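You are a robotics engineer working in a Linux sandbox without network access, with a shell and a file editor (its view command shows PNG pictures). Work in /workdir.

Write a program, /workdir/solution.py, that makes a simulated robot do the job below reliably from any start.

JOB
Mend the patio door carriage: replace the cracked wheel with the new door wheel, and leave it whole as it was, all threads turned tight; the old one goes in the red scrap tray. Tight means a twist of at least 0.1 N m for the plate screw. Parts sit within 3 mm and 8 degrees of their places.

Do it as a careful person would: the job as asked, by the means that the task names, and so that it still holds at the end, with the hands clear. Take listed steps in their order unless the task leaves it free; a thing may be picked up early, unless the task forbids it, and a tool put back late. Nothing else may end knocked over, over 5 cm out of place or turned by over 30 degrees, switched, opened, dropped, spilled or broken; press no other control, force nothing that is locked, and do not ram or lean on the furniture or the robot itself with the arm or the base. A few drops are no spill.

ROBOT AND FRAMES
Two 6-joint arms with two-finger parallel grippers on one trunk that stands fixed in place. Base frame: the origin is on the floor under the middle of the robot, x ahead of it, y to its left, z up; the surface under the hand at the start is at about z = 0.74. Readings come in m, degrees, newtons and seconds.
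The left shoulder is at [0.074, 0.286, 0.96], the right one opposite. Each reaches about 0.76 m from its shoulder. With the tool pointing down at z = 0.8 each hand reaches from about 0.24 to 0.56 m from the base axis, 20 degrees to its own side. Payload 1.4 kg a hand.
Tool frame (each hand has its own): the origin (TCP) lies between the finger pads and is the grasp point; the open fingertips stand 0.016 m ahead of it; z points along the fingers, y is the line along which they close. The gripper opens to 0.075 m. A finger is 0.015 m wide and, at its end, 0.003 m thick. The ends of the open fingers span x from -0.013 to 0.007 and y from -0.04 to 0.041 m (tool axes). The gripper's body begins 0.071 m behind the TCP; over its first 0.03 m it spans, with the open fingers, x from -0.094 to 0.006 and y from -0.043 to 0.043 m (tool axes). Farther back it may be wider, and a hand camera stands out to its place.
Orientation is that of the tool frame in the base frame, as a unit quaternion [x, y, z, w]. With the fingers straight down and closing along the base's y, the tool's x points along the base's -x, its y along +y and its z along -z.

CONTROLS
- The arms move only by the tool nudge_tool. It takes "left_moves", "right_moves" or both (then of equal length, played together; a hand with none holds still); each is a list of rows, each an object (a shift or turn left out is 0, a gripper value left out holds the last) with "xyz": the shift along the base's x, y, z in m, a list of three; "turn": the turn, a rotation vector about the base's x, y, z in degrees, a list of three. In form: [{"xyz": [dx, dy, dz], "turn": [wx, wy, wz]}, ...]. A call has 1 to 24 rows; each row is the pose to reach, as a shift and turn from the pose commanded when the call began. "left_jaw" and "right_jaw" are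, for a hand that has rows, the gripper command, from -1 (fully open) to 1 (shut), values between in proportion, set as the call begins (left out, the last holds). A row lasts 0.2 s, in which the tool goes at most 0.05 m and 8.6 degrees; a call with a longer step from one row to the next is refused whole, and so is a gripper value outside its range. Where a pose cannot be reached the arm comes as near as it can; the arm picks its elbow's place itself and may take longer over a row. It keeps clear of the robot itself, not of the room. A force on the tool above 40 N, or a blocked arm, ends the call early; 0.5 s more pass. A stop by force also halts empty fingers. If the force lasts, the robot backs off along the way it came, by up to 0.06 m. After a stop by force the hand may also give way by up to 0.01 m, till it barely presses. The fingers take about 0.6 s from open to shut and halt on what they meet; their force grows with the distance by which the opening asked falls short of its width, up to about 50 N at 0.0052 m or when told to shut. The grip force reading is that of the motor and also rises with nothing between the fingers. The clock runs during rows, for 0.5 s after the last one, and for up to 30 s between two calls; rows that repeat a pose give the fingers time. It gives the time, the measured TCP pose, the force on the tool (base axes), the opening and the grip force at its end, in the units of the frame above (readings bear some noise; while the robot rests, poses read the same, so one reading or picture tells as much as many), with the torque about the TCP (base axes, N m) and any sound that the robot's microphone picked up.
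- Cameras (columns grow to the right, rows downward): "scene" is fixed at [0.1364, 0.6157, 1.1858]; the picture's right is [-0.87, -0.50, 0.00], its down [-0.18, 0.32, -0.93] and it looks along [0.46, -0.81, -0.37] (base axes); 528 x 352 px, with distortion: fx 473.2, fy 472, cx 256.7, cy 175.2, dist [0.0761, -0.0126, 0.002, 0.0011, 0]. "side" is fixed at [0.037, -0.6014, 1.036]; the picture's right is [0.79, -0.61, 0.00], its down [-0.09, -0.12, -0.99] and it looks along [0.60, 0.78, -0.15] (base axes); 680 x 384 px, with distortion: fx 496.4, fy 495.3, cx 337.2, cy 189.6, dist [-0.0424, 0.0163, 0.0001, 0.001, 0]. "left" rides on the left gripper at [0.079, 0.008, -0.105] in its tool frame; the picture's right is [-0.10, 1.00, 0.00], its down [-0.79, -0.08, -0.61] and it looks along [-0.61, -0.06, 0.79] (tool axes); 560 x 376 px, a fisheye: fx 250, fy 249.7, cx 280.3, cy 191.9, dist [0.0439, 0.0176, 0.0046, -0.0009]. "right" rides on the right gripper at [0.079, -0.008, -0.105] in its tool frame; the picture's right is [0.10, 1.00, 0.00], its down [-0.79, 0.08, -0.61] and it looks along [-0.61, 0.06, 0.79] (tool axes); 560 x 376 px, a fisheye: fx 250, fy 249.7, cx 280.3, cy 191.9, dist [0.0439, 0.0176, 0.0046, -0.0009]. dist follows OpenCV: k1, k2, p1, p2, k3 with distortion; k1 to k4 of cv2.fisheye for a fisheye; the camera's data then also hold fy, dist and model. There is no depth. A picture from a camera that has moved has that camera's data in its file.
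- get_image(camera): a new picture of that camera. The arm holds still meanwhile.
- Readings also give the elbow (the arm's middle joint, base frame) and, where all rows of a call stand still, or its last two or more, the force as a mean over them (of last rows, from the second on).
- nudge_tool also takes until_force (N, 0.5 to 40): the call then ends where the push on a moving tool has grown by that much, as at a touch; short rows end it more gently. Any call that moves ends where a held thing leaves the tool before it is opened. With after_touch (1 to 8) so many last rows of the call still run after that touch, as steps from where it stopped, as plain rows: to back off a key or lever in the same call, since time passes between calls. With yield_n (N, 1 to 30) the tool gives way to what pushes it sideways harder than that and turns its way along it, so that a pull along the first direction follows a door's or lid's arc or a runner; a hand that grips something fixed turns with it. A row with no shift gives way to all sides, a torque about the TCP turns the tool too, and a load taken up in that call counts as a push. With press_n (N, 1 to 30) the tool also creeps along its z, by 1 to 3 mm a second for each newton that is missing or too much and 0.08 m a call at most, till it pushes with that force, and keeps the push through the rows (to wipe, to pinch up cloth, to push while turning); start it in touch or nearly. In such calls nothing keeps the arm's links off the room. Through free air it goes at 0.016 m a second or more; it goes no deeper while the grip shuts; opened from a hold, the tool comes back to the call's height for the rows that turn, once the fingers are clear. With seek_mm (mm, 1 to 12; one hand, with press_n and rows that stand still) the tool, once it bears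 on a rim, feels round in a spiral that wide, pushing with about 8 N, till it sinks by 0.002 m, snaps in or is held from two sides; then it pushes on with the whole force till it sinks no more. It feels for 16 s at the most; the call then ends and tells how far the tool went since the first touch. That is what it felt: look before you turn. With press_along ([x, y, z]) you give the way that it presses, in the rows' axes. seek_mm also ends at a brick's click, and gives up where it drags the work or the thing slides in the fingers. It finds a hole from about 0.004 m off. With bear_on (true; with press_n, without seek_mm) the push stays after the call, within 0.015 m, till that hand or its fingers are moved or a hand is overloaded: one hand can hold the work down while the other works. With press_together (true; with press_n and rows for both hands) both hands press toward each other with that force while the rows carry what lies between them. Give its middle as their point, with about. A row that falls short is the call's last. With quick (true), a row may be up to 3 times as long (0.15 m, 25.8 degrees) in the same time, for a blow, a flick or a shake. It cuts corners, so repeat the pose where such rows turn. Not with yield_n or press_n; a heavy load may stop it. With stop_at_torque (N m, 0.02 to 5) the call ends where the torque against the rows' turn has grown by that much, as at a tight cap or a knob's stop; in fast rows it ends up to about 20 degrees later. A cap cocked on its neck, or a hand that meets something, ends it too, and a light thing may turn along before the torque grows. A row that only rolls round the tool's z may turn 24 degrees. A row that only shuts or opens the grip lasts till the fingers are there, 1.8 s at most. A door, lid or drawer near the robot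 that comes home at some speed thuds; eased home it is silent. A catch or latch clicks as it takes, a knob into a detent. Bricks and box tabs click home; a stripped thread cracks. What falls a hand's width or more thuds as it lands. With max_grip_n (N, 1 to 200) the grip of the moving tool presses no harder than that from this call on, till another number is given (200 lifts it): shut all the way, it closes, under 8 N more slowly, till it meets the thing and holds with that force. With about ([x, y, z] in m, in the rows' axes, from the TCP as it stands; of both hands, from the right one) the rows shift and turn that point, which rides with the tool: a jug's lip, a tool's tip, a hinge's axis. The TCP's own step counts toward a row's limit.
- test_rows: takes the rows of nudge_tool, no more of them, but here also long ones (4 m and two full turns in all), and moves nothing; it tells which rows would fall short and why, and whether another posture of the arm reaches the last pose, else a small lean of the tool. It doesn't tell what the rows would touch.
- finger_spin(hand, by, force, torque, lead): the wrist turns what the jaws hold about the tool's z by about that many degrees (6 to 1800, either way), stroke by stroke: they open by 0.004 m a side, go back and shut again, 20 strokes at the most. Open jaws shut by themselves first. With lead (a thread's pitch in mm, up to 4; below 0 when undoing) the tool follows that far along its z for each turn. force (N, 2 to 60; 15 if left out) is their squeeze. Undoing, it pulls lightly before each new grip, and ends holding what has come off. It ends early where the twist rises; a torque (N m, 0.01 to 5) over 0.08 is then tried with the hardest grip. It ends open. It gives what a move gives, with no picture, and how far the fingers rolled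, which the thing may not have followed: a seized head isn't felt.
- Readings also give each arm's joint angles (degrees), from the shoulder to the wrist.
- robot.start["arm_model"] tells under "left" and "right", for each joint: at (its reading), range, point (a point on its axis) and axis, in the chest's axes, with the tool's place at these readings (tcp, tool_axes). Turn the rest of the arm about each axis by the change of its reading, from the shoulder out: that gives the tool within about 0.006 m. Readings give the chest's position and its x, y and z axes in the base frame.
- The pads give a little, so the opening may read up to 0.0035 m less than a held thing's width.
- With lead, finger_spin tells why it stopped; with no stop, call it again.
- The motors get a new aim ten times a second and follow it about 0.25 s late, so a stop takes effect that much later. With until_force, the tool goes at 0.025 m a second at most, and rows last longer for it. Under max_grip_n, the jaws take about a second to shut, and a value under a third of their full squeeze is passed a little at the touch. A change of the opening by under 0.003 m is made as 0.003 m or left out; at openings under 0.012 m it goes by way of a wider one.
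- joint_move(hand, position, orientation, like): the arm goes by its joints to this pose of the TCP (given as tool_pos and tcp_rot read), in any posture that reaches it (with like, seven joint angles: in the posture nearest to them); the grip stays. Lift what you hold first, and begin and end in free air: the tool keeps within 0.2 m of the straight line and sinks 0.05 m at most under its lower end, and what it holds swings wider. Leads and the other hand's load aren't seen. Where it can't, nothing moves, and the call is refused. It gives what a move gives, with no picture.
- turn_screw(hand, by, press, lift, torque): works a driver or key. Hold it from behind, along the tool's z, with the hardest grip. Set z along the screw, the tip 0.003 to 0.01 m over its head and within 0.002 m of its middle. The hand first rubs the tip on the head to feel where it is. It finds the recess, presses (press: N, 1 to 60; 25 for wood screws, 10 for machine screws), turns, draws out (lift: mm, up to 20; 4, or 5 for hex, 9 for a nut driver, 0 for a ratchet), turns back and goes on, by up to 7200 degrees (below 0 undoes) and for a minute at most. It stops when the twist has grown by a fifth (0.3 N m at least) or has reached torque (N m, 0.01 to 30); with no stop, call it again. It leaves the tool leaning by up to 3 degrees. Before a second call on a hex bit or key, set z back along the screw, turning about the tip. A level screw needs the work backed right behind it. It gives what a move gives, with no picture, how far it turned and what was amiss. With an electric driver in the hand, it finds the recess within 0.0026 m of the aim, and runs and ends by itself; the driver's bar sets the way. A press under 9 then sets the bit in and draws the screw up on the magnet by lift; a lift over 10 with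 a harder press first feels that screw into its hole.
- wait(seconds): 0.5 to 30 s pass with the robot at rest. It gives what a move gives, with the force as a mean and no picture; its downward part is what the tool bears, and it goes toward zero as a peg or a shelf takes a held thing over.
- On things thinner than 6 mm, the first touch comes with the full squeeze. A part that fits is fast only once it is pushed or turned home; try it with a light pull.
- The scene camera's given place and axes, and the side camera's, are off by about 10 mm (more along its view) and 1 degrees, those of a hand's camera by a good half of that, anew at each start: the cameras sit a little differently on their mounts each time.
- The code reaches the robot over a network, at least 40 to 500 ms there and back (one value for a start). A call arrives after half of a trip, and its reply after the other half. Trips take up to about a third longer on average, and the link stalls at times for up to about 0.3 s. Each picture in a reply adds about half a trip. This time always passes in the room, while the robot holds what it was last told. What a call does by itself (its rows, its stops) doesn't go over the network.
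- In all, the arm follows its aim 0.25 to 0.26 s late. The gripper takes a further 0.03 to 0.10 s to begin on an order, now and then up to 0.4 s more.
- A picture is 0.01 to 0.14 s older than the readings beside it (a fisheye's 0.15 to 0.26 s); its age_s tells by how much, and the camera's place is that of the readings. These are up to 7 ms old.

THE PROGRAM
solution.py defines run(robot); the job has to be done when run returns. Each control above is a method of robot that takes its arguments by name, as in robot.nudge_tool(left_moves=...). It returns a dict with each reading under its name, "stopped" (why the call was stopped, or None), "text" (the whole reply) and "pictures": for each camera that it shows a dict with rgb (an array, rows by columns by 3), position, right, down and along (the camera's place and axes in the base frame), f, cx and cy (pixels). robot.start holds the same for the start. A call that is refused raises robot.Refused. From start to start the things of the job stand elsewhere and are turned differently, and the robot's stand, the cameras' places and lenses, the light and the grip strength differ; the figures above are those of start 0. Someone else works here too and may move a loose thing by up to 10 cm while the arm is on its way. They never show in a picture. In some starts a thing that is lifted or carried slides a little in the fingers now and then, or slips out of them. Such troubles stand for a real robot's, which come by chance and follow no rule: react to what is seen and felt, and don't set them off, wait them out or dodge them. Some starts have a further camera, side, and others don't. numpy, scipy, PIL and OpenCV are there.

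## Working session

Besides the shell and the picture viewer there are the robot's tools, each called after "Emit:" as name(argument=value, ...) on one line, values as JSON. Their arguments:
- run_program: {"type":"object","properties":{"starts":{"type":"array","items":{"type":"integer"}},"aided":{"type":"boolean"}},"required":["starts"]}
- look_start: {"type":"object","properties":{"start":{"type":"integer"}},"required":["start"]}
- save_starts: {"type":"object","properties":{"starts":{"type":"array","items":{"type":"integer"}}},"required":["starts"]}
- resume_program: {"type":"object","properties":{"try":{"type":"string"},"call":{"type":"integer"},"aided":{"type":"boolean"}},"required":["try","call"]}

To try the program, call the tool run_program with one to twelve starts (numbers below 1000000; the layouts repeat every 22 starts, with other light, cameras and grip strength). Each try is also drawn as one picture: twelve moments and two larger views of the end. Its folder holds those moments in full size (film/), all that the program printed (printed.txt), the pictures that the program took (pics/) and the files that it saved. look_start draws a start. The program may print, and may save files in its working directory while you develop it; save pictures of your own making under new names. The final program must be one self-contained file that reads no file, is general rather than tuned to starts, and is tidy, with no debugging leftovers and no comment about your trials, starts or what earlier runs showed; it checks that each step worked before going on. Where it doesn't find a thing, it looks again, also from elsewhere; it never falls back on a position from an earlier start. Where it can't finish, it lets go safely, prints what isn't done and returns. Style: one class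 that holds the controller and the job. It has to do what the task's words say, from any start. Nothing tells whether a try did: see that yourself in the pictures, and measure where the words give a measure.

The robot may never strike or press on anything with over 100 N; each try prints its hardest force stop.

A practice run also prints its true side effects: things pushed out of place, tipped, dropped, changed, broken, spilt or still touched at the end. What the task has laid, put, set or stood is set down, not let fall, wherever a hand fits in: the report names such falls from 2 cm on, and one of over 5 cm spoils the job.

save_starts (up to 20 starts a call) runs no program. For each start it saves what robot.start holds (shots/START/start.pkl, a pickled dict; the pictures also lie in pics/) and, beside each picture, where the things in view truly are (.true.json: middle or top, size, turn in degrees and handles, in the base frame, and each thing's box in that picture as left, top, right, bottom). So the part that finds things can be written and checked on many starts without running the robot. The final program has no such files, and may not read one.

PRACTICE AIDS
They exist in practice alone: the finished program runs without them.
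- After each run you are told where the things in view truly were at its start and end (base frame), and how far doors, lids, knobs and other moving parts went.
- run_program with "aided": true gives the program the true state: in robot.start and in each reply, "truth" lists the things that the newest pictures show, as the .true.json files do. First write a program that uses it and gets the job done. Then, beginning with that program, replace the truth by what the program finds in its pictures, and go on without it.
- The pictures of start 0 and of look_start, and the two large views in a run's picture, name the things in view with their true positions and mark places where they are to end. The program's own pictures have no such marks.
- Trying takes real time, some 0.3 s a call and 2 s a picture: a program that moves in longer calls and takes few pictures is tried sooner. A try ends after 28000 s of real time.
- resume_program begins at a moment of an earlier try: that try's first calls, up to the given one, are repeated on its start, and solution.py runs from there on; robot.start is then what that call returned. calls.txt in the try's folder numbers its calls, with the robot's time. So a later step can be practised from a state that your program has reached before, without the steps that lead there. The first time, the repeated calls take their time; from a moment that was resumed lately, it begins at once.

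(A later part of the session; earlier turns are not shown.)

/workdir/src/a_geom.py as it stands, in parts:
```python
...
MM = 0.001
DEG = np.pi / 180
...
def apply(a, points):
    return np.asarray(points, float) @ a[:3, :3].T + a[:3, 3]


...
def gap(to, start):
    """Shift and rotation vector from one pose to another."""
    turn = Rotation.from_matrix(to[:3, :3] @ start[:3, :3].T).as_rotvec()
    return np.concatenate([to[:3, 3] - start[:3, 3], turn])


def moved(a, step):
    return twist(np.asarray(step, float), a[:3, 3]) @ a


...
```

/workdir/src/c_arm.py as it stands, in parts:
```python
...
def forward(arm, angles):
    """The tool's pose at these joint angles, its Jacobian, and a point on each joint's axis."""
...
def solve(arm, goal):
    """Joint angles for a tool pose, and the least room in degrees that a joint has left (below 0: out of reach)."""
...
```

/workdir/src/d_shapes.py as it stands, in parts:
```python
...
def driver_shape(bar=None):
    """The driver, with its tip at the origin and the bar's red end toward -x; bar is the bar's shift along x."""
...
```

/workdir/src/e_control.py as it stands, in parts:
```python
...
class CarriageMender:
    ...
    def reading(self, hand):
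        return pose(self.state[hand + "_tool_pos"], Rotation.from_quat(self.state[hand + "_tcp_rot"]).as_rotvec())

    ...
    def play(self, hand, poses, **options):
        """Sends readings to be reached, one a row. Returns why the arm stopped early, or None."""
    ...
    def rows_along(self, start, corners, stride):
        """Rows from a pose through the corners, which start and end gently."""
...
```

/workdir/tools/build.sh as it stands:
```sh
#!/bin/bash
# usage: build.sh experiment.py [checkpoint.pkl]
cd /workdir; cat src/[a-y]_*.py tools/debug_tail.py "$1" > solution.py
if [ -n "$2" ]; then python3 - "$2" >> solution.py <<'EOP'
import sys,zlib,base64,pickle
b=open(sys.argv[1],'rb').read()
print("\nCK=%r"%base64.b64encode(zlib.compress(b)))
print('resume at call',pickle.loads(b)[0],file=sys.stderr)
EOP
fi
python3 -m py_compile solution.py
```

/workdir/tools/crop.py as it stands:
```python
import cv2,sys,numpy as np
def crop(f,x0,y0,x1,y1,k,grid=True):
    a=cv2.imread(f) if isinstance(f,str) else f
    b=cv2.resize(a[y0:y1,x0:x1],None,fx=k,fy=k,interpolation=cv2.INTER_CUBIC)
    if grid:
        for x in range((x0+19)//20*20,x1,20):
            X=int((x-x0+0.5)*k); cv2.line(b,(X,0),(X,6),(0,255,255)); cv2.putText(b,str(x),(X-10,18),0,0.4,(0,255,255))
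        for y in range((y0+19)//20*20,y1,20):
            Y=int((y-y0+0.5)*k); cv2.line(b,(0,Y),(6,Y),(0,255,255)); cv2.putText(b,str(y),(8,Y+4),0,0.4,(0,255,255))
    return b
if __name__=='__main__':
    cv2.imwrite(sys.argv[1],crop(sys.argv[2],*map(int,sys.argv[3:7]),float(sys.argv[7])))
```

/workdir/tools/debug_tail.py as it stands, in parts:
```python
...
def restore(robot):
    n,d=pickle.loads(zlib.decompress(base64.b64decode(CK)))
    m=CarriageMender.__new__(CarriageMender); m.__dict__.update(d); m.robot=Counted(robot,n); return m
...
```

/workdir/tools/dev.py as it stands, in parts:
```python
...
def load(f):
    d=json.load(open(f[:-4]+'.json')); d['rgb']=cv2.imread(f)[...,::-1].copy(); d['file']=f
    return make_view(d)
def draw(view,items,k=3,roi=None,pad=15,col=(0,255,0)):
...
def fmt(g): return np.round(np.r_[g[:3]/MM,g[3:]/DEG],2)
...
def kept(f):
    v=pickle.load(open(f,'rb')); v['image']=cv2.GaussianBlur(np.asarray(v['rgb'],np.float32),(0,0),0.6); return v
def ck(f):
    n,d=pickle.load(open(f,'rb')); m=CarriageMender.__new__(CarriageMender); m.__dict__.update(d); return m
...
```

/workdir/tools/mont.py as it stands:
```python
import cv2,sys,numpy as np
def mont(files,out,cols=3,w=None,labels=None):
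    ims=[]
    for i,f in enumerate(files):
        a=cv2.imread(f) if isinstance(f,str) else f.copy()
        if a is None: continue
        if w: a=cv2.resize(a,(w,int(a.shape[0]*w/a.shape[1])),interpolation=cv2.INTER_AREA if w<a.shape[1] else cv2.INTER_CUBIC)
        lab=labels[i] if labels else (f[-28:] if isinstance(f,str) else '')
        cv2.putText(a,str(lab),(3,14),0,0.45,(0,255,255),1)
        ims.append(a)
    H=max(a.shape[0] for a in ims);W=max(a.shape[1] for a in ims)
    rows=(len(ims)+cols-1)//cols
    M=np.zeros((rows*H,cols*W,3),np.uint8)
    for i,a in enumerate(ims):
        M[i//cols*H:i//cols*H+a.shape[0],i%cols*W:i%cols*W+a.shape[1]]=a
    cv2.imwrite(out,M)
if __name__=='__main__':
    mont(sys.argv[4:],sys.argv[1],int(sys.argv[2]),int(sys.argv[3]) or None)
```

View /workdir/runs/008_start0/film.png

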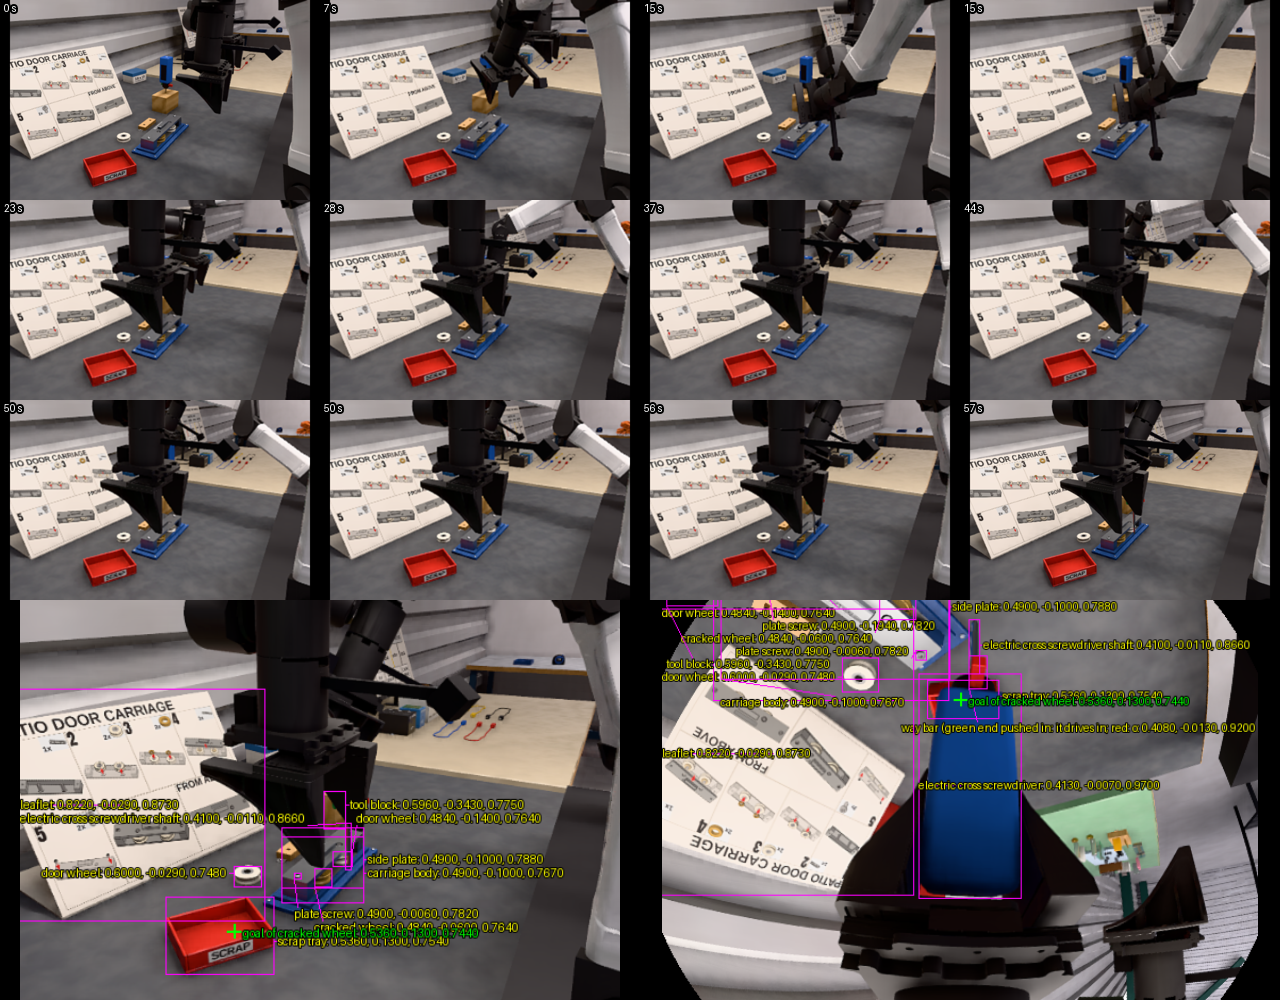

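```bash
cd /workdir && cat > tools/t11.py <<'EOF'
exec(open('/workdir/tools/dev.py').read())
m=ck('runs/008_start0/ck_front.pkl')
arm=m.arms['right']
print(m.state['text'][:1500])
qa=solve(arm,m.aim['right'])[0]; qr=solve(arm,m.reading('right'))[0]
print(np.degrees(qa),np.degrees(qr),m.state['right_joint angles'])
T,J,P=forward(arm,qr)
com=apply(T@m.things['driver']['at'],(0,0,.16))
w=np.r_[0,0,-1,np.cross(com-T[:3,3],(0,0,-1))]
print('dq',np.degrees(qr-qa),'tau/N',J.T@w,'K/F',(J.T@w)/(qr-qa))
v=kept('runs/008_start0/v_lifted.pkl'); qr=v['angles']; T,J,P=forward(arm,qr)
aim=moved(T,-np.r_[np.array([-5.2,.7,-18.3])*MM,np.array([.4,3.3,.1])*DEG]); qa=solve(arm,aim)[0]
print('dq',np.degrees(qr-qa),'tau/N',J.T@w,'K/F',(J.T@w)/(qr-qa))
print(arm['points'],arm['axes'])
ims=[]
for n in ('pre0.11','at','gripped','front'):
    v=kept(f'runs/008_start0/v_{n}.pkl')
    at=v['tool']@m.things['driver']['at'] if n!='pre0.11' else ck('runs/008_start0/ck_before_grip.pkl').things['driver']['at']
    ims.append(draw(v,[(driver_shape(-.005),at)],2.2,(130,0,430,300)))
cv2.imwrite('view/a.png',np.vstack([np.hstack(ims[:2]),np.hstack(ims[2:])]))
EOF
python3 tools/t11.py
```

```text
clock: 56.4
left_tool_pos: [0.3037, 0.2489, 1.0024]
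left_tcp_rot: [0.043, 0.999, -0.013, -0.011]
left_wrist_force: [-0.3, 1.0, -0.2]
left_mean force: [-0.57, -0.34, -0.33]
left_torque: [-0.04, 0.01, -0.01]
left_width: 0.075
left_grip_force: 0.0
left_joint angles: [9.9, 5.5, 0.0, 93.9, 81.6, 88.4, 5.0]
left_elbow: [0.1051, 0.2922, 1.223]
right_tool_pos: [0.4154, -0.0001, 0.9943]
right_tcp_rot: [-0.38, 0.89, 0.097, 0.232]
right_wrist_force: [-1.8, -0.7, -3.9]
right_mean force: [-0.66, -0.52, -3.7]
right_torque: [0.01, -0.02, 0.0]
right_width: 0.0418
right_grip_force: 50.2
right_joint angles: [39.6, 26.1, 0.0, 71.2, 53.7, 86.9, -5.8]
right_elbow: [0.1649, -0.2129, 1.197]
right joints allow a turn about the tool's z of: [120.0, -110.0]
chest position: [0.0, -0.0001, 0.9602]
chest axes: [[1.0, 0.0, 0.0], [0.0, 1.0, 0.0], [0.0, 0.0, 1.0]]
[39.6495 25.8667 70.9528 53.2784 86.9399 -5.8288] [39.6379 26.1258 71.1668 53.7167 87.0024 -5.824 ] [39.6, 26.1, 0.0, 71.2, 53.7, 86.9, -5.8]
dq [-0.0116  0.2591  0.214   0.4383  0.0625  0.0048] tau/N [0.     0.4445 0.3282 0.0776 0.0034 0.0003] K/F [-0.     98.2738 87.861  10.1409  3.1081  3.6242]
dq [-0.0213  1.6517  0.2128  1.4572 -0.1745 -0.0382] tau/N [ 0.      0.5174  0.3098  0.0769 -0.0009  0.0008] K/F [-0.     17.9487 83.4146  3.0224  0.301  -1.1495]
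[[ 0.06   -0.3001  0.9193]
 [ 0.0779 -0.2912  0.9602]
 [ 0.108  -0.2764  1.2221]
 [ 0.3336 -0.1655  1.2428]
 [ 0.3693 -0.1479  1.1689]
 [ 0.3339 -0.1651  1.1335]] [[ 0.      0.      1.    ]
 [-0.4414  0.8973  0.    ]
 [-0.4414  0.8973  0.    ]
 [-0.4414  0.8973  0.    ]
 [-0.8973 -0.4414 -0.0037]
 [ 0.0009  0.0065 -1.    ]]
```

View /workdir/view/a.png

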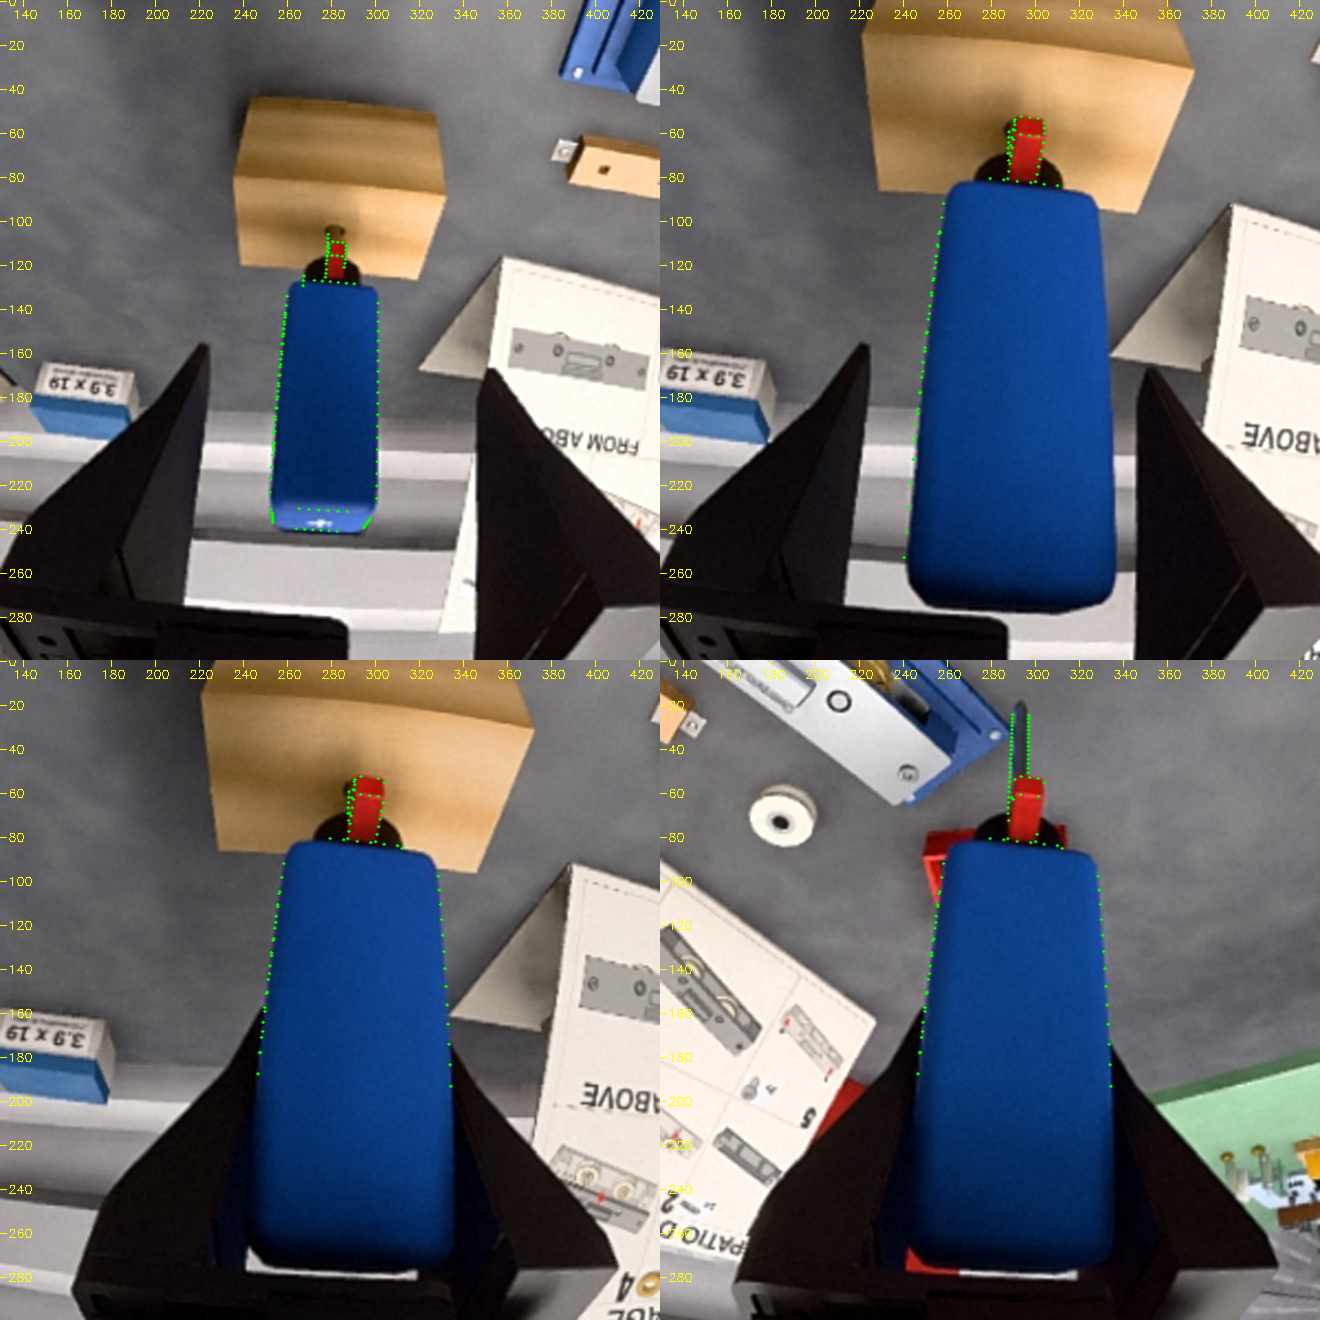

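```bash
cd /workdir && cat > exp/e3.py <<'EOF'
def run(robot):
    m=restore(robot); h='right'; arm=m.arms[h]
    r=m.reading(h); m.aim[h]=moved(r,gap(m.aim[h],r)/0.3)
    q0=solve(arm,m.aim[h])[0]; mid=forward(arm,q0)[0]; base=m.aim[h].copy()
    sw=np.array([1,1,-1,1.5,1.5,1.5])*DEG
    rec=[]
    seq=list(np.arange(0,1.01,.125))+list(np.arange(.875,-1.01,-.125))+list(np.arange(-.875,.3,.125))+[2,-2,1,-1,.5,-.5,3,0,-3,0]
    for a in seq:
        g=moved(base,gap(forward(arm,q0+a*sw)[0],mid))
        m.play(h,m.rows_along(m.aim[h],[g],.03)+[g]*2)
        rec.append((a,np.degrees(a*sw),np.degrees(solve(arm,m.reading(h))[0]-q0),m.state['right_mean force'],m.state['right_torque']))
    pickle.dump((q0,rec),open('rec.pkl','wb'))
EOF
tools/build.sh exp/e3.py runs/008_start0/ck_front.pkl
```

```text
resume at call 27
```

Emit:
resume_program(try="runs/008_start0", call=27, aided=true)

```text
start 0: the program ran to its end; ended at 117 s after 45 calls; force stops 0; side effects: bog block power is still touched; picture: runs/009_start0/film.png
truly, at the start (base frame, m): door wheel middle [0.6, -0.029, 0.748], turned 132.0 degrees; door wheel middle [0.484, -0.14, 0.764], turned -90.0 degrees; side plate middle [0.49, -0.1, 0.788], turned -90.0 degrees; plate screw middle [0.49, -0.006, 0.782], turned -90.0 degrees; plate screw middle [0.49, -0.194, 0.782], turned -90.0 degrees; cracked wheel middle [0.484, -0.06, 0.764], turned -90.0 degrees; red scrap tray top [0.536, 0.13, 0.744], turned -34.0 degrees; carriage body middle [0.49, -0.1, 0.767], turned -90.0 degrees; scrap tray middle [0.536, 0.13, 0.754], turned -124.0 degrees; electric cross screwdriver middle [0.6, -0.343, 0.899], turned -94.0 degrees; way bar (green end pushed in: it drives in; red: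 o middle [0.595, -0.343, 0.848], slid to 0.005 (shut -0.005, open 0.005); electric cross screwdriver shaft middle [0.6, -0.344, 0.795], turned to -0.0 degrees (shut 0.0, open 360.0); tool block middle [0.601, -0.344, 0.775], turned -94.0 degrees
truly, at the end (base frame, m): door wheel middle [0.6, -0.029, 0.748], turned 132.0 degrees; door wheel middle [0.484, -0.14, 0.764], turned -90.0 degrees; side plate middle [0.49, -0.1, 0.788], turned -90.0 degrees; plate screw middle [0.49, -0.006, 0.782], turned -90.0 degrees; plate screw middle [0.49, -0.194, 0.782], turned -90.0 degrees; cracked wheel middle [0.484, -0.06, 0.764], turned -90.0 degrees; red scrap tray top [0.536, 0.13, 0.744], turned -34.0 degrees; electric cross screwdriver middle [0.413, -0.008, 0.972], turned -44.0 degrees; way bar (green end pushed in: it drives in; red: o middle [0.408, -0.012, 0.922], slid to 0.005 (shut -0.005, open 0.005); electric cross screwdriver shaft middle [0.41, -0.01, 0.868], turned to 0.0 degrees (shut 0.0, open 360.0); carriage body middle [0.49, -0.1, 0.767], turned -90.0 degrees; scrap tray middle [0.536, 0.13, 0.754], turned -124.0 degrees; leaflet middle [0.822, -0.029, 0.873], turned -101.0 degrees; tool block middle [0.596, -0.343, 0.775], turned -94.0 degrees
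truly, parts that move: way bar (green end pushed in: it drives in; red: o slides from -5 (shut) to 5 (open) mm: 5 at the start, 5 to 5 on the way, 5 at the end; electric cross screwdriver shaft turns from 0 (shut) to 360 (open) degrees: -0 at the start, -0 to -0 on the way, 0 at the end
```

```bash
cd /workdir && cat > tools/t12.py <<'EOF'
exec(open('/workdir/tools/dev.py').read())
m=ck('runs/008_start0/ck_front.pkl'); arm=m.arms['right']
q0,rec=pickle.load(open('runs/009_start0/rec.pkl','rb'))
K=np.array([80,80,80,10,10,10])
T,J,P=forward(arm,q0)
np.set_printoptions(precision=2,suppress=True,linewidth=200)
for a,c,q,f,t in rec:
    W=np.linalg.solve(J.T,K*np.radians(q-c))
    print(f'{a:6.3f}',q,q-c,W[:3],f)
EOF
python3 tools/t12.py
```

```text
 0.000 [-0.01  0.74  0.87  1.33  0.25  0.03] [-0.01  0.74  0.87  1.33  0.25  0.03] [-2.17 -1.76 -4.3 ] [-1.0, -0.96, -3.75]
 0.125 [-0.01  0.74  0.87  1.33  0.25  0.03] [-0.14  0.61  0.99  1.14  0.07 -0.16] [-3.38 -3.41 -5.41] [-0.84, -1.18, -3.41]
 0.250 [0.02 0.75 0.82 1.36 0.27 0.05] [-0.23  0.5   1.07  0.98 -0.11 -0.32] [-4.26 -4.65 -6.17] [0.52, 0.28, -2.89]
 0.375 [0.12 0.77 0.83 1.41 0.38 0.5 ] [-0.25  0.39  1.21  0.85 -0.19 -0.06] [-5.8  -5.88 -7.31] [-0.16, -0.65, -2.9]
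 0.500 [0.21 0.77 0.83 1.41 0.42 0.58] [-0.29  0.27  1.33  0.66 -0.33 -0.17] [-7.18 -7.26 -8.41] [0.21, -0.04, -3.31]
 0.625 [ 0.34  1.44 -0.09  2.49  0.7   0.6 ] [-0.29  0.81  0.54  1.55 -0.24 -0.34] [ 1.3  -0.42 -1.83] [-1.45, -1.59, -4.1]
 0.750 [ 0.43  1.5  -0.25  2.63  0.91  0.9 ] [-0.32  0.75  0.5   1.5  -0.21 -0.23] [ 1.29 -0.51 -1.65] [0.27, -0.06, -3.2]
 0.875 [ 0.45  1.49 -0.25  2.62  0.92  0.92] [-0.43  0.62  0.63  1.31 -0.39 -0.4 ] [-0.02 -2.15 -2.8 ] [-0.31, -0.03, -2.94]
 1.000 [0.63 1.47 0.1  2.29 1.01 1.08] [-0.37  0.47  1.1   0.79 -0.49 -0.42] [-4.3  -5.42 -6.56] [1.17, 0.77, -2.12]
 0.875 [0.6  1.58 0.03 2.36 0.96 1.05] [-0.28  0.7   0.91  1.05 -0.35 -0.26] [-1.99 -3.04 -4.82] [-1.25, -1.39, -3.71]
 0.750 [ 0.6   1.62 -0.1   2.45  0.96  1.06] [-0.15  0.87  0.65  1.33 -0.17 -0.07] [ 0.42 -0.41 -2.68] [-0.56, -1.45, -3.27]
 0.625 [0.49 1.49 0.09 2.25 0.84 0.98] [-0.13  0.87  0.71  1.32 -0.1   0.05] [-0.16 -0.73 -3.15] [0.34, 0.58, -2.39]
 0.500 [0.49 1.54 0.01 2.31 0.97 1.06] [-0.01  1.04  0.51  1.56  0.22  0.31] [ 1.85  1.64 -1.39] [-0.35, -0.6, -3.42]
 0.375 [ 0.43  1.56 -0.02  2.34  0.85  0.66] [0.06 1.18 0.35 1.77 0.29 0.09] [ 3.59  3.27 -0.04] [-0.67, -0.3, -3.6]
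 0.250 [0.33 1.43 0.55 1.34 0.63 0.68] [0.08 1.18 0.8  0.96 0.26 0.31] [ 0.08  0.61 -3.73] [1.1, 1.38, -2.47]
 0.125 [0.22 1.4  0.6  1.3  0.39 0.26] [0.09 1.27 0.73 1.11 0.2  0.08] [ 1.11  1.39 -3.04] [-1.27, -0.92, -4.03]
 0.000 [0.19 1.45 0.48 1.51 0.44 0.21] [0.19 1.45 0.48 1.51 0.44 0.21] [ 3.53  3.88 -0.92] [-0.61, -0.21, -3.79]
-0.125 [0.   1.1  0.97 0.95 0.16 0.22] [0.13 1.22 0.84 1.13 0.35 0.41] [-0.11  0.74 -3.87] [0.37, 0.61, -3.12]
-0.250 [-0.31  1.01  1.08  0.72 -0.32 -0.12] [-0.06  1.26  0.83  1.1   0.06  0.26] [ 0.66  0.4  -3.76] [1.41, 1.1, -2.22]
-0.375 [-0.33  1.02  1.07  0.73 -0.32 -0.13] [0.04 1.39 0.7  1.29 0.24 0.43] [ 1.97  2.04 -2.6 ] [-0.58, -0.61, -3.85]
-0.500 [-0.23  0.96  1.03  0.69 -0.32 -0.34] [0.27 1.46 0.53 1.44 0.43 0.41] [ 3.04  3.92 -1.29] [-0.47, 0.0, -3.82]
-0.625 [-0.45  0.68  1.31  0.41 -0.62 -0.63] [0.18 1.3  0.69 1.35 0.32 0.31] [ 1.37  2.1  -2.56] [1.47, 1.65, -2.09]
-0.750 [-0.62  0.79  1.16  0.55 -0.86 -0.84] [0.13 1.54 0.41 1.67 0.26 0.28] [ 4.67  4.54 -0.23] [-0.58, -0.29, -3.78]
-0.875 [-0.82  0.7   1.01  0.31 -1.32 -1.  ] [ 0.06  1.58  0.13  1.62 -0.01  0.32] [6.99 6.05 1.68] [-0.08, 0.39, -3.58]
-1.000 [-0.96  0.71  1.04  0.28 -1.39 -1.12] [0.04 1.71 0.04 1.78 0.11 0.38] [8.35 7.14 2.56] [-0.76, -0.21, -3.85]
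-0.875 [-0.95  0.68  1.18  0.17 -1.39 -1.11] [-0.08  1.56  0.3   1.48 -0.08  0.2 ] [5.97 4.58 0.4 ] [1.51, 1.42, -2.52]
-0.750 [-0.83  0.78  0.94  0.42 -1.39 -1.11] [-0.08  1.53  0.19  1.54 -0.26  0.02] [6.73 5.04 1.18] [0.15, -0.05, -3.17]
-0.625 [-0.83  0.78  0.97  0.39 -1.39 -1.11] [-0.21  1.41  0.35  1.33 -0.45 -0.17] [ 5.31  3.22 -0.14] [0.69, 0.86, -2.77]
-0.500 [-0.49  0.67  1.17  0.25 -0.45 -0.75] [ 0.01  1.17  0.67  1.    0.3  -0.  ] [ 1.17  1.06 -2.83] [0.62, 0.59, -2.51]
-0.375 [-0.38  0.77  1.09  0.85 -0.45 -0.68] [-0.01  1.15  0.72  1.41  0.11 -0.12] [ 0.94  0.69 -2.87] [-1.32, -1.11, -3.98]
-0.250 [-0.37  0.79  1.07  0.86 -0.44 -0.67] [-0.12  1.04  0.82  1.23 -0.07 -0.3 ] [-0.05 -0.74 -3.8 ] [-0.22, -0.53, -3.58]
-0.125 [-0.26  0.78  1.05  0.89 -0.19 -0.25] [-0.14  0.91  0.93  1.08 -0.01 -0.07] [-1.52 -1.87 -4.76] [1.21, 1.31, -2.73]
 0.000 [-0.24  0.9   0.62  1.47 -0.16 -0.35] [-0.24  0.9   0.62  1.47 -0.16 -0.35] [ 0.98 -0.44 -2.38] [-0.51, -0.58, -3.8]
 0.125 [-0.16  0.91  0.65  1.43 -0.13 -0.28] [-0.28  0.79  0.77  1.24 -0.31 -0.47] [-0.53 -1.95 -3.68] [-0.2, -0.41, -3.23]
 0.250 [-0.04  1.08  0.34  1.81  0.07  0.2 ] [-0.29  0.83  0.59  1.43 -0.3  -0.18] [ 0.93 -0.67 -2.28] [-0.27, -0.9, -3.61]
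 2.000 [ 1.81  2.7  -1.06  4.04  2.82  2.72] [-0.19  0.7   0.94  1.04 -0.18 -0.28] [-2.45 -2.99 -5.07] [-1.94, -1.62, -4.27]
-2.000 [-2.04 -0.72  2.75 -1.79 -2.33 -2.58] [-0.04  1.28  0.75  1.21  0.67  0.42] [ 1.15  1.14 -3.13] [1.97, 1.59, -1.79]
 1.000 [0.62 1.44 0.34 2.2  0.94 0.97] [-0.38  0.44  1.34  0.7  -0.56 -0.53] [-6.11 -6.99 -8.29] [-0.51, -0.45, -3.62]
-1.000 [-1.    0.63  1.43  0.1  -1.15 -1.45] [0.   1.63 0.43 1.6  0.35 0.05] [ 5.29  4.41 -0.31] [0.59, 1.09, -2.93]
 0.500 [0.12 1.01 0.5  1.88 0.33 0.29] [-0.38  0.51  1.    1.13 -0.42 -0.46] [-3.3  -4.65 -5.58] [-1.71, -2.16, -4.86]
-0.500 [-0.38  0.65  1.76  0.3  -0.42 -0.57] [0.12 1.15 1.26 1.05 0.33 0.18] [-3.34 -2.03 -6.85] [1.79, 1.69, -1.89]
 3.000 [ 2.84  3.49 -1.78  5.04  4.22  4.05] [-0.16  0.49  1.22  0.54 -0.28 -0.45] [-5.62 -5.52 -7.56] [-2.55, -2.38, -4.37]
 0.000 [0.26 1.11 0.89 1.34 0.48 0.17] [0.26 1.11 0.89 1.34 0.48 0.17] [-1.16  0.36 -4.14] [1.38, 1.32, -2.07]
-3.000 [-2.99 -1.5   3.52 -2.76 -4.04 -4.18] [0.01 1.5  0.52 1.74 0.46 0.32] [ 3.94  3.52 -0.94] [1.91, 1.47, -2.28]
 0.000 [-0.15  0.01  1.74  0.56 -0.33 -0.4 ] [-0.15  0.01  1.74  0.56 -0.33 -0.4 ] [-11.67 -10.42 -11.56] [-0.67, -0.44, -3.72]
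```

```bash
cd /workdir && cat > tools/t12.py <<'EOF'
exec(open('/workdir/tools/dev.py').read())
m=ck('runs/008_start0/ck_front.pkl'); arm=m.arms['right']
q0,rec=pickle.load(open('runs/009_start0/rec.pkl','rb'))
K=np.array([80,80,80,10,10,10])
T,J,P=forward(arm,q0)
np.set_printoptions(precision=2,suppress=True,linewidth=200)
print(J)
for a,c,q,f,t in rec:
    tau=J.T@np.r_[f,t]
    ct=q-np.degrees(tau/K)
    print(f'{a:6.3f} tau',tau,'c_true-c',ct-c,'cart',fmt(J@np.radians(ct-c)),'q-c',fmt(J@np.radians(q-c)))
EOF
python3 tools/t12.py; head -30 runs/009_start0/calls.txt | tail -5; tail -3 runs/009_start0/calls.txt
```

```text
[[-0.31  0.04 -0.15 -0.17  0.11 -0.03]
 [ 0.36  0.03 -0.12 -0.14 -0.13  0.03]
 [ 0.   -0.45 -0.34 -0.09 -0.   -0.  ]
 [ 0.   -0.64 -0.64 -0.64 -0.65  0.37]
 [ 0.    0.77  0.77  0.77 -0.54  0.38]
 [ 1.    0.   -0.   -0.   -0.53 -0.85]]
 0.000 tau [-0.03  1.62  1.53  0.64 -0.01  0.02] c_true-c [ 0.01 -0.43 -0.23 -2.35  0.33 -0.07] cart [ 8.11  5.49  8.43  1.68 -2.52 -0.11] q-c [ -5.28  -5.46 -13.06  -2.03   2.13  -0.17]
 0.125 tau [-0.12  1.49  1.44  0.64  0.03 -0.04] c_true-c [-0.05 -0.46 -0.04 -2.53 -0.13  0.09] cart [ 7.52  6.25  7.89  2.06 -2.23 -0.06] q-c [ -4.69  -5.79 -12.51  -1.85   2.02  -0.04]
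 0.250 tau [-0.04  1.38  0.91  0.17  0.03 -0.02] c_true-c [-0.21 -0.49  0.42 -0.   -0.25 -0.18] cart [-0.64 -1.99  1.4   0.14  0.01  0.08] q-c [ -4.21  -5.92 -11.85  -1.68   1.9    0.09]
 0.375 tau [-0.15  1.28  1.08  0.38  0.07 -0.06] c_true-c [-0.15 -0.52  0.43 -1.3  -0.6   0.28] cart [ 2.01  2.63  3.64  1.38 -0.63 -0.06] q-c [ -4.43  -5.74 -11.61  -1.47   1.97  -0.1 ]
 0.500 tau [-0.07  1.5   1.09  0.26  0.03 -0.01] c_true-c [-0.24 -0.8   0.55 -0.84 -0.5  -0.1 ] cart [ 1.05  0.06  4.45  0.99 -0.61  0.11] q-c [ -4.25  -5.56 -11.06  -1.29   1.86   0.03]
 0.625 tau [-0.13  1.69  1.73  0.78  0.07 -0.01] c_true-c [-0.2  -0.39 -0.7  -2.93 -0.62 -0.29] cart [10.52  8.68 11.94  2.87 -2.87  0.38] q-c [ -4.32  -6.13 -12.06  -1.83   2.23   0.12]
 0.750 tau [-0.07  1.43  1.02  0.22  0.   -0.02] c_true-c [-0.27 -0.27 -0.23  0.25 -0.22 -0.13] cart [ 0.77 -1.55  3.19  0.26 -0.13 -0.04] q-c [ -3.94  -6.15 -11.21  -1.7    2.14  -0.02]
 0.875 tau [ 0.1   1.3   1.03  0.31 -0.01 -0.02] c_true-c [-0.5  -0.32 -0.11 -0.45 -0.36 -0.27] cart [ 3.61 -1.31  3.89  0.69 -0.58 -0.08] q-c [ -3.45  -6.38 -10.65  -1.53   2.03   0.11]
 1.000 tau [-0.07  1.02  0.45 -0.13  0.05 -0.03] c_true-c [-0.32 -0.25  0.78  1.55 -0.78 -0.23] cart [-6.53 -6.16 -5.03 -0.91  1.93  0.29] q-c [ -3.65  -5.57 -11.49  -1.35   1.92   0.25]
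 0.875 tau [-0.1   1.58  1.6   0.74  0.06 -0.03] c_true-c [-0.21 -0.43 -0.24 -3.19 -0.67 -0.11] cart [ 9.96  8.47  9.87  2.86 -2.64  0.24] q-c [ -4.12  -5.33 -12.57  -1.56   2.14   0.13]
 0.750 tau [-0.32  1.4   1.35  0.58  0.11 -0.05] c_true-c [ 0.08 -0.13 -0.32 -2.01 -0.81  0.2 ] cart [ 4.83  8.1   6.14  2.18 -1.38  0.34] q-c [ -4.62  -4.9  -12.82  -1.73   2.25  -0.01]
 0.625 tau [ 0.14  1.1   0.68  0.06 -0.07 -0.  ] c_true-c [-0.23  0.08  0.23  0.97  0.29  0.06] cart [-1.75 -4.94 -3.5  -0.98  0.85 -0.43] q-c [ -4.81  -4.99 -13.15  -1.77   2.3   -0.12]
 0.500 tau [-0.1   1.48  1.25  0.42  0.04 -0.01] c_true-c [ 0.06 -0.02 -0.39 -0.86 -0.    0.37] cart [ 3.1   3.58  3.85  0.95 -0.84 -0.25] q-c [ -5.09  -4.86 -13.71  -2.01   2.39  -0.38]
 0.375 tau [0.07 1.57 1.34 0.46 0.01 0.03] c_true-c [ 0.01  0.06 -0.61 -0.88  0.22 -0.06] cart [ 4.66  3.09  4.52  0.74 -1.24 -0.05] q-c [ -5.38  -4.84 -14.26  -2.27   2.42  -0.17]
 0.250 tau [ 0.12  1.18  0.49 -0.19 -0.03  0.05] c_true-c [-0.01  0.33  0.45  2.05  0.44  0.05] cart [-6.34 -6.95 -8.55 -2.07  1.96 -0.28] q-c [ -4.35  -3.42 -15.58  -1.93   2.24  -0.32]
 0.125 tau [0.06 1.73 1.65 0.7  0.01 0.  ] c_true-c [ 0.05  0.03 -0.45 -2.88  0.13  0.06] cart [ 9.88  8.34  6.95  2.04 -2.58 -0.07] q-c [ -4.63  -3.5  -16.13  -2.09   2.32  -0.08]
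 0.000 tau [ 0.12  1.67  1.38  0.46 -0.04  0.01] c_true-c [ 0.1   0.25 -0.51 -1.12  0.65  0.16] cart [ 5.49  3.33  2.74  0.51 -1.35 -0.38] q-c [ -5.21  -3.77 -16.72  -2.4    2.49  -0.23]
-0.125 tau [ 0.12  1.45  0.94  0.14 -0.03  0.  ] c_true-c [0.04 0.18 0.17 0.35 0.55 0.39] cart [-0.81 -1.88 -3.07 -0.66  0.4  -0.58] q-c [ -5.11  -3.77 -16.51  -2.12   2.43  -0.4 ]
-0.250 tau [-0.08  1.09  0.41 -0.21  0.07  0.02] c_true-c [-0.    0.48  0.53  2.29 -0.36  0.16] cart [ -8.81  -5.81 -10.58  -1.82   2.8    0.05] q-c [ -4.39  -4.27 -16.63  -1.98   2.52  -0.31]
-0.375 tau [-0.02  1.67  1.44  0.51  0.03 -0.02] c_true-c [ 0.06  0.19 -0.33 -1.62  0.07  0.56] cart [ 5.42  5.43  3.02  1.29 -1.18 -0.45] q-c [ -4.87  -4.04 -17.18  -2.15   2.63  -0.44]
-0.500 tau [ 0.09  1.76  1.42  0.48 -0.07  0.1 ] c_true-c [ 0.2   0.2  -0.48 -1.29  0.8  -0.14] cart [ 5.81  3.84  3.26  0.43 -1.7  -0.1 ] q-c [ -5.69  -3.02 -17.02  -2.32   2.57  -0.3 ]
-0.625 tau [ 0.12  1.04  0.29 -0.31 -0.03  0.03] c_true-c [0.1  0.56 0.48 3.15 0.5  0.12] cart [-10.11  -9.14 -12.27  -2.96   3.    -0.27] q-c [ -5.58  -3.62 -16.55  -2.23   2.52  -0.26]
-0.750 tau [0.06 1.65 1.38 0.46 0.   0.01] c_true-c [ 0.09  0.36 -0.57 -0.94  0.24  0.21] cart [ 4.42  3.92  2.01  0.66 -0.93 -0.22] q-c [ -5.56  -3.9  -17.32  -2.38   2.76  -0.24]
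-0.875 tau [ 0.11  1.62  1.18  0.27 -0.02  0.07] c_true-c [-0.02  0.41 -0.71  0.05  0.09 -0.09] cart [ 2.25  1.25  0.84  0.06 -0.27  0.01] q-c [ -4.79  -3.   -15.82  -2.     2.69  -0.2 ]
-1.000 tau [ 0.17  1.68  1.42  0.48 -0.04  0.  ] c_true-c [-0.08  0.51 -0.97 -0.98  0.31  0.36] cart [ 6.63  3.83  3.29  0.86 -1.14 -0.55] q-c [ -4.66  -3.47 -16.58  -2.18   2.8   -0.34]
-0.875 tau [ 0.04  1.27  0.49 -0.21 -0.02  0.02] c_true-c [-0.11  0.65 -0.05  2.69  0.05  0.09] cart [-7.06 -7.1  -9.07 -2.1   2.54 -0.21] q-c [ -4.16  -3.8  -16.43  -2.01   2.69  -0.2 ]
-0.750 tau [-0.09  1.39  1.01  0.21  0.02  0.03] c_true-c [-0.01  0.54 -0.53  0.32 -0.39 -0.18] cart [ 0.17  1.3  -1.61 -0.02  0.4   0.35] q-c [ -4.3   -3.43 -15.68  -1.91   2.66   0.04]
-0.625 tau [ 0.07  1.31  0.74  0.01 -0.02  0.04] c_true-c [-0.26  0.47 -0.18  1.29 -0.34 -0.39] cart [-2.24 -3.7  -4.65 -0.93  1.25  0.25] q-c [ -3.7   -3.76 -15.23  -1.74   2.55   0.18]
-0.500 tau [ 0.02  1.17  0.68  0.02 -0.02  0.01] c_true-c [-0.01  0.34  0.19  0.88  0.43 -0.08] cart [-2.05 -3.49 -5.17 -1.2   0.82 -0.17] q-c [ -3.53  -3.97 -14.84  -2.01   2.03  -0.15]
-0.375 tau [ 0.02  1.68  1.65  0.71  0.02 -0.02] c_true-c [-0.03 -0.06 -0.46 -2.67  0.01 -0.01] cart [ 9.46  7.53  7.41  2.03 -2.47 -0.02] q-c [ -5.1   -4.88 -15.58  -2.21   2.42   0.03]
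-0.250 tau [-0.13  1.61  1.33  0.46  0.04  0.02] c_true-c [-0.03 -0.12 -0.13 -1.38 -0.3  -0.39] cart [ 4.26  3.98  3.9   1.09 -1.24  0.46] q-c [ -4.52  -5.11 -15.03  -2.04   2.3    0.16]
-0.125 tau [ 0.13  1.33  0.6  -0.14 -0.04 -0.02] c_true-c [-0.23 -0.05  0.49  1.89  0.21  0.07] cart [-5.43 -7.76 -5.54 -1.6   1.7  -0.4 ] q-c [ -4.34  -5.14 -14.37  -1.88   2.22  -0.08]
 0.000 tau [-0.03  1.69  1.44  0.52  0.02 -0.02] c_true-c [-0.21 -0.31 -0.41 -1.49 -0.3  -0.25] cart [ 6.11  3.66  7.26  1.51 -1.64  0.16] q-c [ -4.37  -5.88 -13.07  -1.93   2.25   0.15]
 0.125 tau [-0.1   1.45  1.18  0.39  0.06 -0.  ] c_true-c [-0.21 -0.25 -0.08 -1.01 -0.63 -0.47] cart [ 3.33  2.39  4.1   1.09 -0.87  0.52] q-c [ -4.08  -5.7  -12.71  -1.75   2.14   0.28]
 0.250 tau [-0.22  1.54  1.32  0.45  0.07 -0.03] c_true-c [-0.13 -0.28 -0.35 -1.14 -0.71 -0.02] cart [ 3.56  4.22  6.15  1.59 -0.98  0.27] q-c [ -4.3   -5.72 -12.3   -1.69   2.29   0.02]
 2.000 tau [ 0.06  1.81  1.93  0.95 -0.01 -0.03] c_true-c [-0.23 -0.59 -0.44 -4.41 -0.13 -0.09] cart [15.24 10.58 14.25  3.53 -4.15 -0.08] q-c [ -4.33  -5.2  -12.78  -1.7    2.06   0.14]
-2.000 tau [-0.08  0.89  0.08 -0.45  0.04  0.03] c_true-c [0.02 0.64 0.69 3.81 0.42 0.26] cart [-12.44 -11.47 -15.25  -3.47   3.84  -0.43] q-c [ -3.58  -5.48 -16.53  -2.35   2.29  -0.75]
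 1.000 tau [-0.02  1.6   1.35  0.47  0.05 -0.01] c_true-c [-0.37 -0.7   0.37 -2.   -0.85 -0.49] cart [ 5.33  3.19  6.54  1.86 -1.52  0.5 ] q-c [ -4.03  -5.84 -12.53  -1.42   2.01   0.36]
-1.000 tau [ 0.16  1.35  0.74 -0.03 -0.04  0.06] c_true-c [-0.12  0.67 -0.1   1.77  0.61 -0.3 ] cart [-2.79 -6.14 -7.5  -2.    1.36 -0.18] q-c [ -4.31  -4.85 -17.99  -2.55   2.64  -0.23]
 0.500 tau [-0.26  2.05  2.14  1.02  0.09 -0.  ] c_true-c [-0.2  -0.96 -0.53 -4.73 -0.96 -0.45] cart [14.68 13.24 18.26  4.43 -4.44  0.69] q-c [ -4.22  -6.45 -11.73  -1.59   2.09   0.24]
-0.500 tau [ 0.02  0.94  0.14 -0.41  0.01  0.03] c_true-c [0.11 0.47 1.16 3.42 0.29 0.01] cart [-13.13 -10.84 -16.03  -3.41   3.74  -0.06] q-c [ -5.83  -4.6  -18.23  -2.35   2.55  -0.2 ]
 3.000 tau [-0.06  1.82  2.16  1.19  0.01  0.  ] c_true-c [-0.11 -0.82 -0.33 -6.3  -0.36 -0.48] cart [19.71 16.02 18.35  4.81 -5.71  0.48] q-c [ -3.93  -4.34 -11.97  -1.43   1.71   0.37]
 0.000 tau [ 0.01  1.04  0.36 -0.23 -0.01  0.05] c_true-c [ 0.25  0.36  0.64  2.65  0.55 -0.1 ] cart [ -9.72  -7.56 -10.87  -2.72   2.48   0.04] q-c [ -6.23  -4.07 -16.23  -2.39   2.37  -0.14]
-3.000 tau [-0.07  1.19  0.35 -0.3   0.07 -0.01] c_true-c [0.07 0.65 0.27 3.46 0.07 0.39] cart [-11.28  -8.5  -12.16  -2.69   3.48  -0.3 ] q-c [ -5.08  -5.46 -17.69  -2.58   2.76  -0.5 ]
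 0.000 tau [ 0.08  1.6   1.37  0.47 -0.03 -0.01] c_true-c [-0.21 -1.14  0.76 -2.12 -0.18 -0.33] cart [ 4.73  2.03  7.82  1.58 -1.95  0.17] q-c [ -5.8   -5.6  -11.27  -1.41   1.81   0.37]
26 56.4 s nudge_tool
27 56.6 s get_image
28 58.0 s nudge_tool
29 59.3 s nudge_tool
30 60.6 s nudge_tool
70 114.1 s nudge_tool
71 115.6 s nudge_tool
72 117.1 s nudge_tool
```

```bash
cd /workdir && cat runs/008_start0/pics/035_right.json && cat > exp/e3.py <<'EOF'
def run(robot):
    m=restore(robot); h='right'; arm=m.arms[h]
    r=m.reading(h); m.aim[h]=moved(r,gap(m.aim[h],r)/0.3)
    q0=solve(arm,m.aim[h])[0]; mid=forward(arm,q0)[0]; base=m.aim[h].copy()
    rec=[]
    def go(j,a,n=2):
        d=np.zeros(6); d[j]=a*DEG
        g=moved(base,gap(forward(arm,q0+d)[0],mid))
        m.play(h,m.rows_along(m.aim[h],[g],.03)+[g]*n)
        rec.append((j,a,np.degrees(solve(arm,m.reading(h))[0]-q0),np.delete(m.state['right_joint angles'],2)-np.degrees(q0),m.state['right_mean force']))
    for k in range(5): go(0,0)
    for j,s in ((1,.2),(2,.2),(3,.3),(0,.15),(4,.3)):
        for a in list(range(1,7))+list(range(5,-7,-1))+list(range(-5,1)): go(j,a*s)
    pickle.dump((q0,rec),open('rec.pkl','wb'))
EOF
tools/build.sh exp/e3.py runs/008_start0/ck_front.pkl
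```

```text
{"position": [0.3363, -0.092, 1.0479], "right": [-0.7769, 0.6275, -0.0504], "down": [0.2118, 0.3361, 0.9178], "along": [0.5928, 0.7024, -0.394], "f": 250.0, "cx": 280.3, "cy": 191.9, "fy": 249.7, "dist": [0.0439, 0.0176, 0.0046, -0.0009], "model": "fisheye", "age_s": 0.233}resume at call 27
```

Emit:
resume_program(try="runs/008_start0", call=27)

```text
start 0: the program ran to its end; ended at 222 s after 125 calls; force stops 0; side effects: bog block power is still touched; picture: runs/010_start0/film.png
truly, at the start (base frame, m): door wheel middle [0.6, -0.029, 0.748], turned 132.0 degrees; door wheel middle [0.484, -0.14, 0.764], turned -90.0 degrees; side plate middle [0.49, -0.1, 0.788], turned -90.0 degrees; plate screw middle [0.49, -0.006, 0.782], turned -90.0 degrees; plate screw middle [0.49, -0.194, 0.782], turned -90.0 degrees; cracked wheel middle [0.484, -0.06, 0.764], turned -90.0 degrees; red scrap tray top [0.536, 0.13, 0.744], turned -34.0 degrees; carriage body middle [0.49, -0.1, 0.767], turned -90.0 degrees; scrap tray middle [0.536, 0.13, 0.754], turned -124.0 degrees; electric cross screwdriver middle [0.6, -0.343, 0.899], turned -94.0 degrees; way bar (green end pushed in: it drives in; red: o middle [0.595, -0.343, 0.848], slid to 0.005 (shut -0.005, open 0.005); electric cross screwdriver shaft middle [0.6, -0.344, 0.795], turned to -0.0 degrees (shut 0.0, open 360.0); tool block middle [0.601, -0.344, 0.775], turned -94.0 degrees
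truly, at the end (base frame, m): door wheel middle [0.6, -0.029, 0.748], turned 132.0 degrees; door wheel middle [0.484, -0.14, 0.764], turned -90.0 degrees; side plate middle [0.49, -0.1, 0.788], turned -90.0 degrees; plate screw middle [0.49, -0.006, 0.782], turned -90.0 degrees; plate screw middle [0.49, -0.194, 0.782], turned -90.0 degrees; cracked wheel middle [0.484, -0.06, 0.764], turned -90.0 degrees; red scrap tray top [0.536, 0.13, 0.744], turned -34.0 degrees; electric cross screwdriver middle [0.413, -0.006, 0.968], turned -45.0 degrees; way bar (green end pushed in: it drives in; red: o middle [0.407, -0.011, 0.918], slid to 0.005 (shut -0.005, open 0.005); electric cross screwdriver shaft middle [0.408, -0.009, 0.864], turned to 0.0 degrees (shut 0.0, open 360.0); carriage body middle [0.49, -0.1, 0.767], turned -90.0 degrees; scrap tray middle [0.536, 0.13, 0.754], turned -124.0 degrees; leaflet middle [0.822, -0.029, 0.873], turned -101.0 degrees; tool block middle [0.596, -0.343, 0.775], turned -94.0 degrees
truly, parts that move: way bar (green end pushed in: it drives in; red: o slides from -5 (shut) to 5 (open) mm: 5 at the start, 5 to 5 on the way, 5 at the end; electric cross screwdriver shaft turns from 0 (shut) to 360 (open) degrees: -0 at the start, -0 to -0 on the way, 0 at the end
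```

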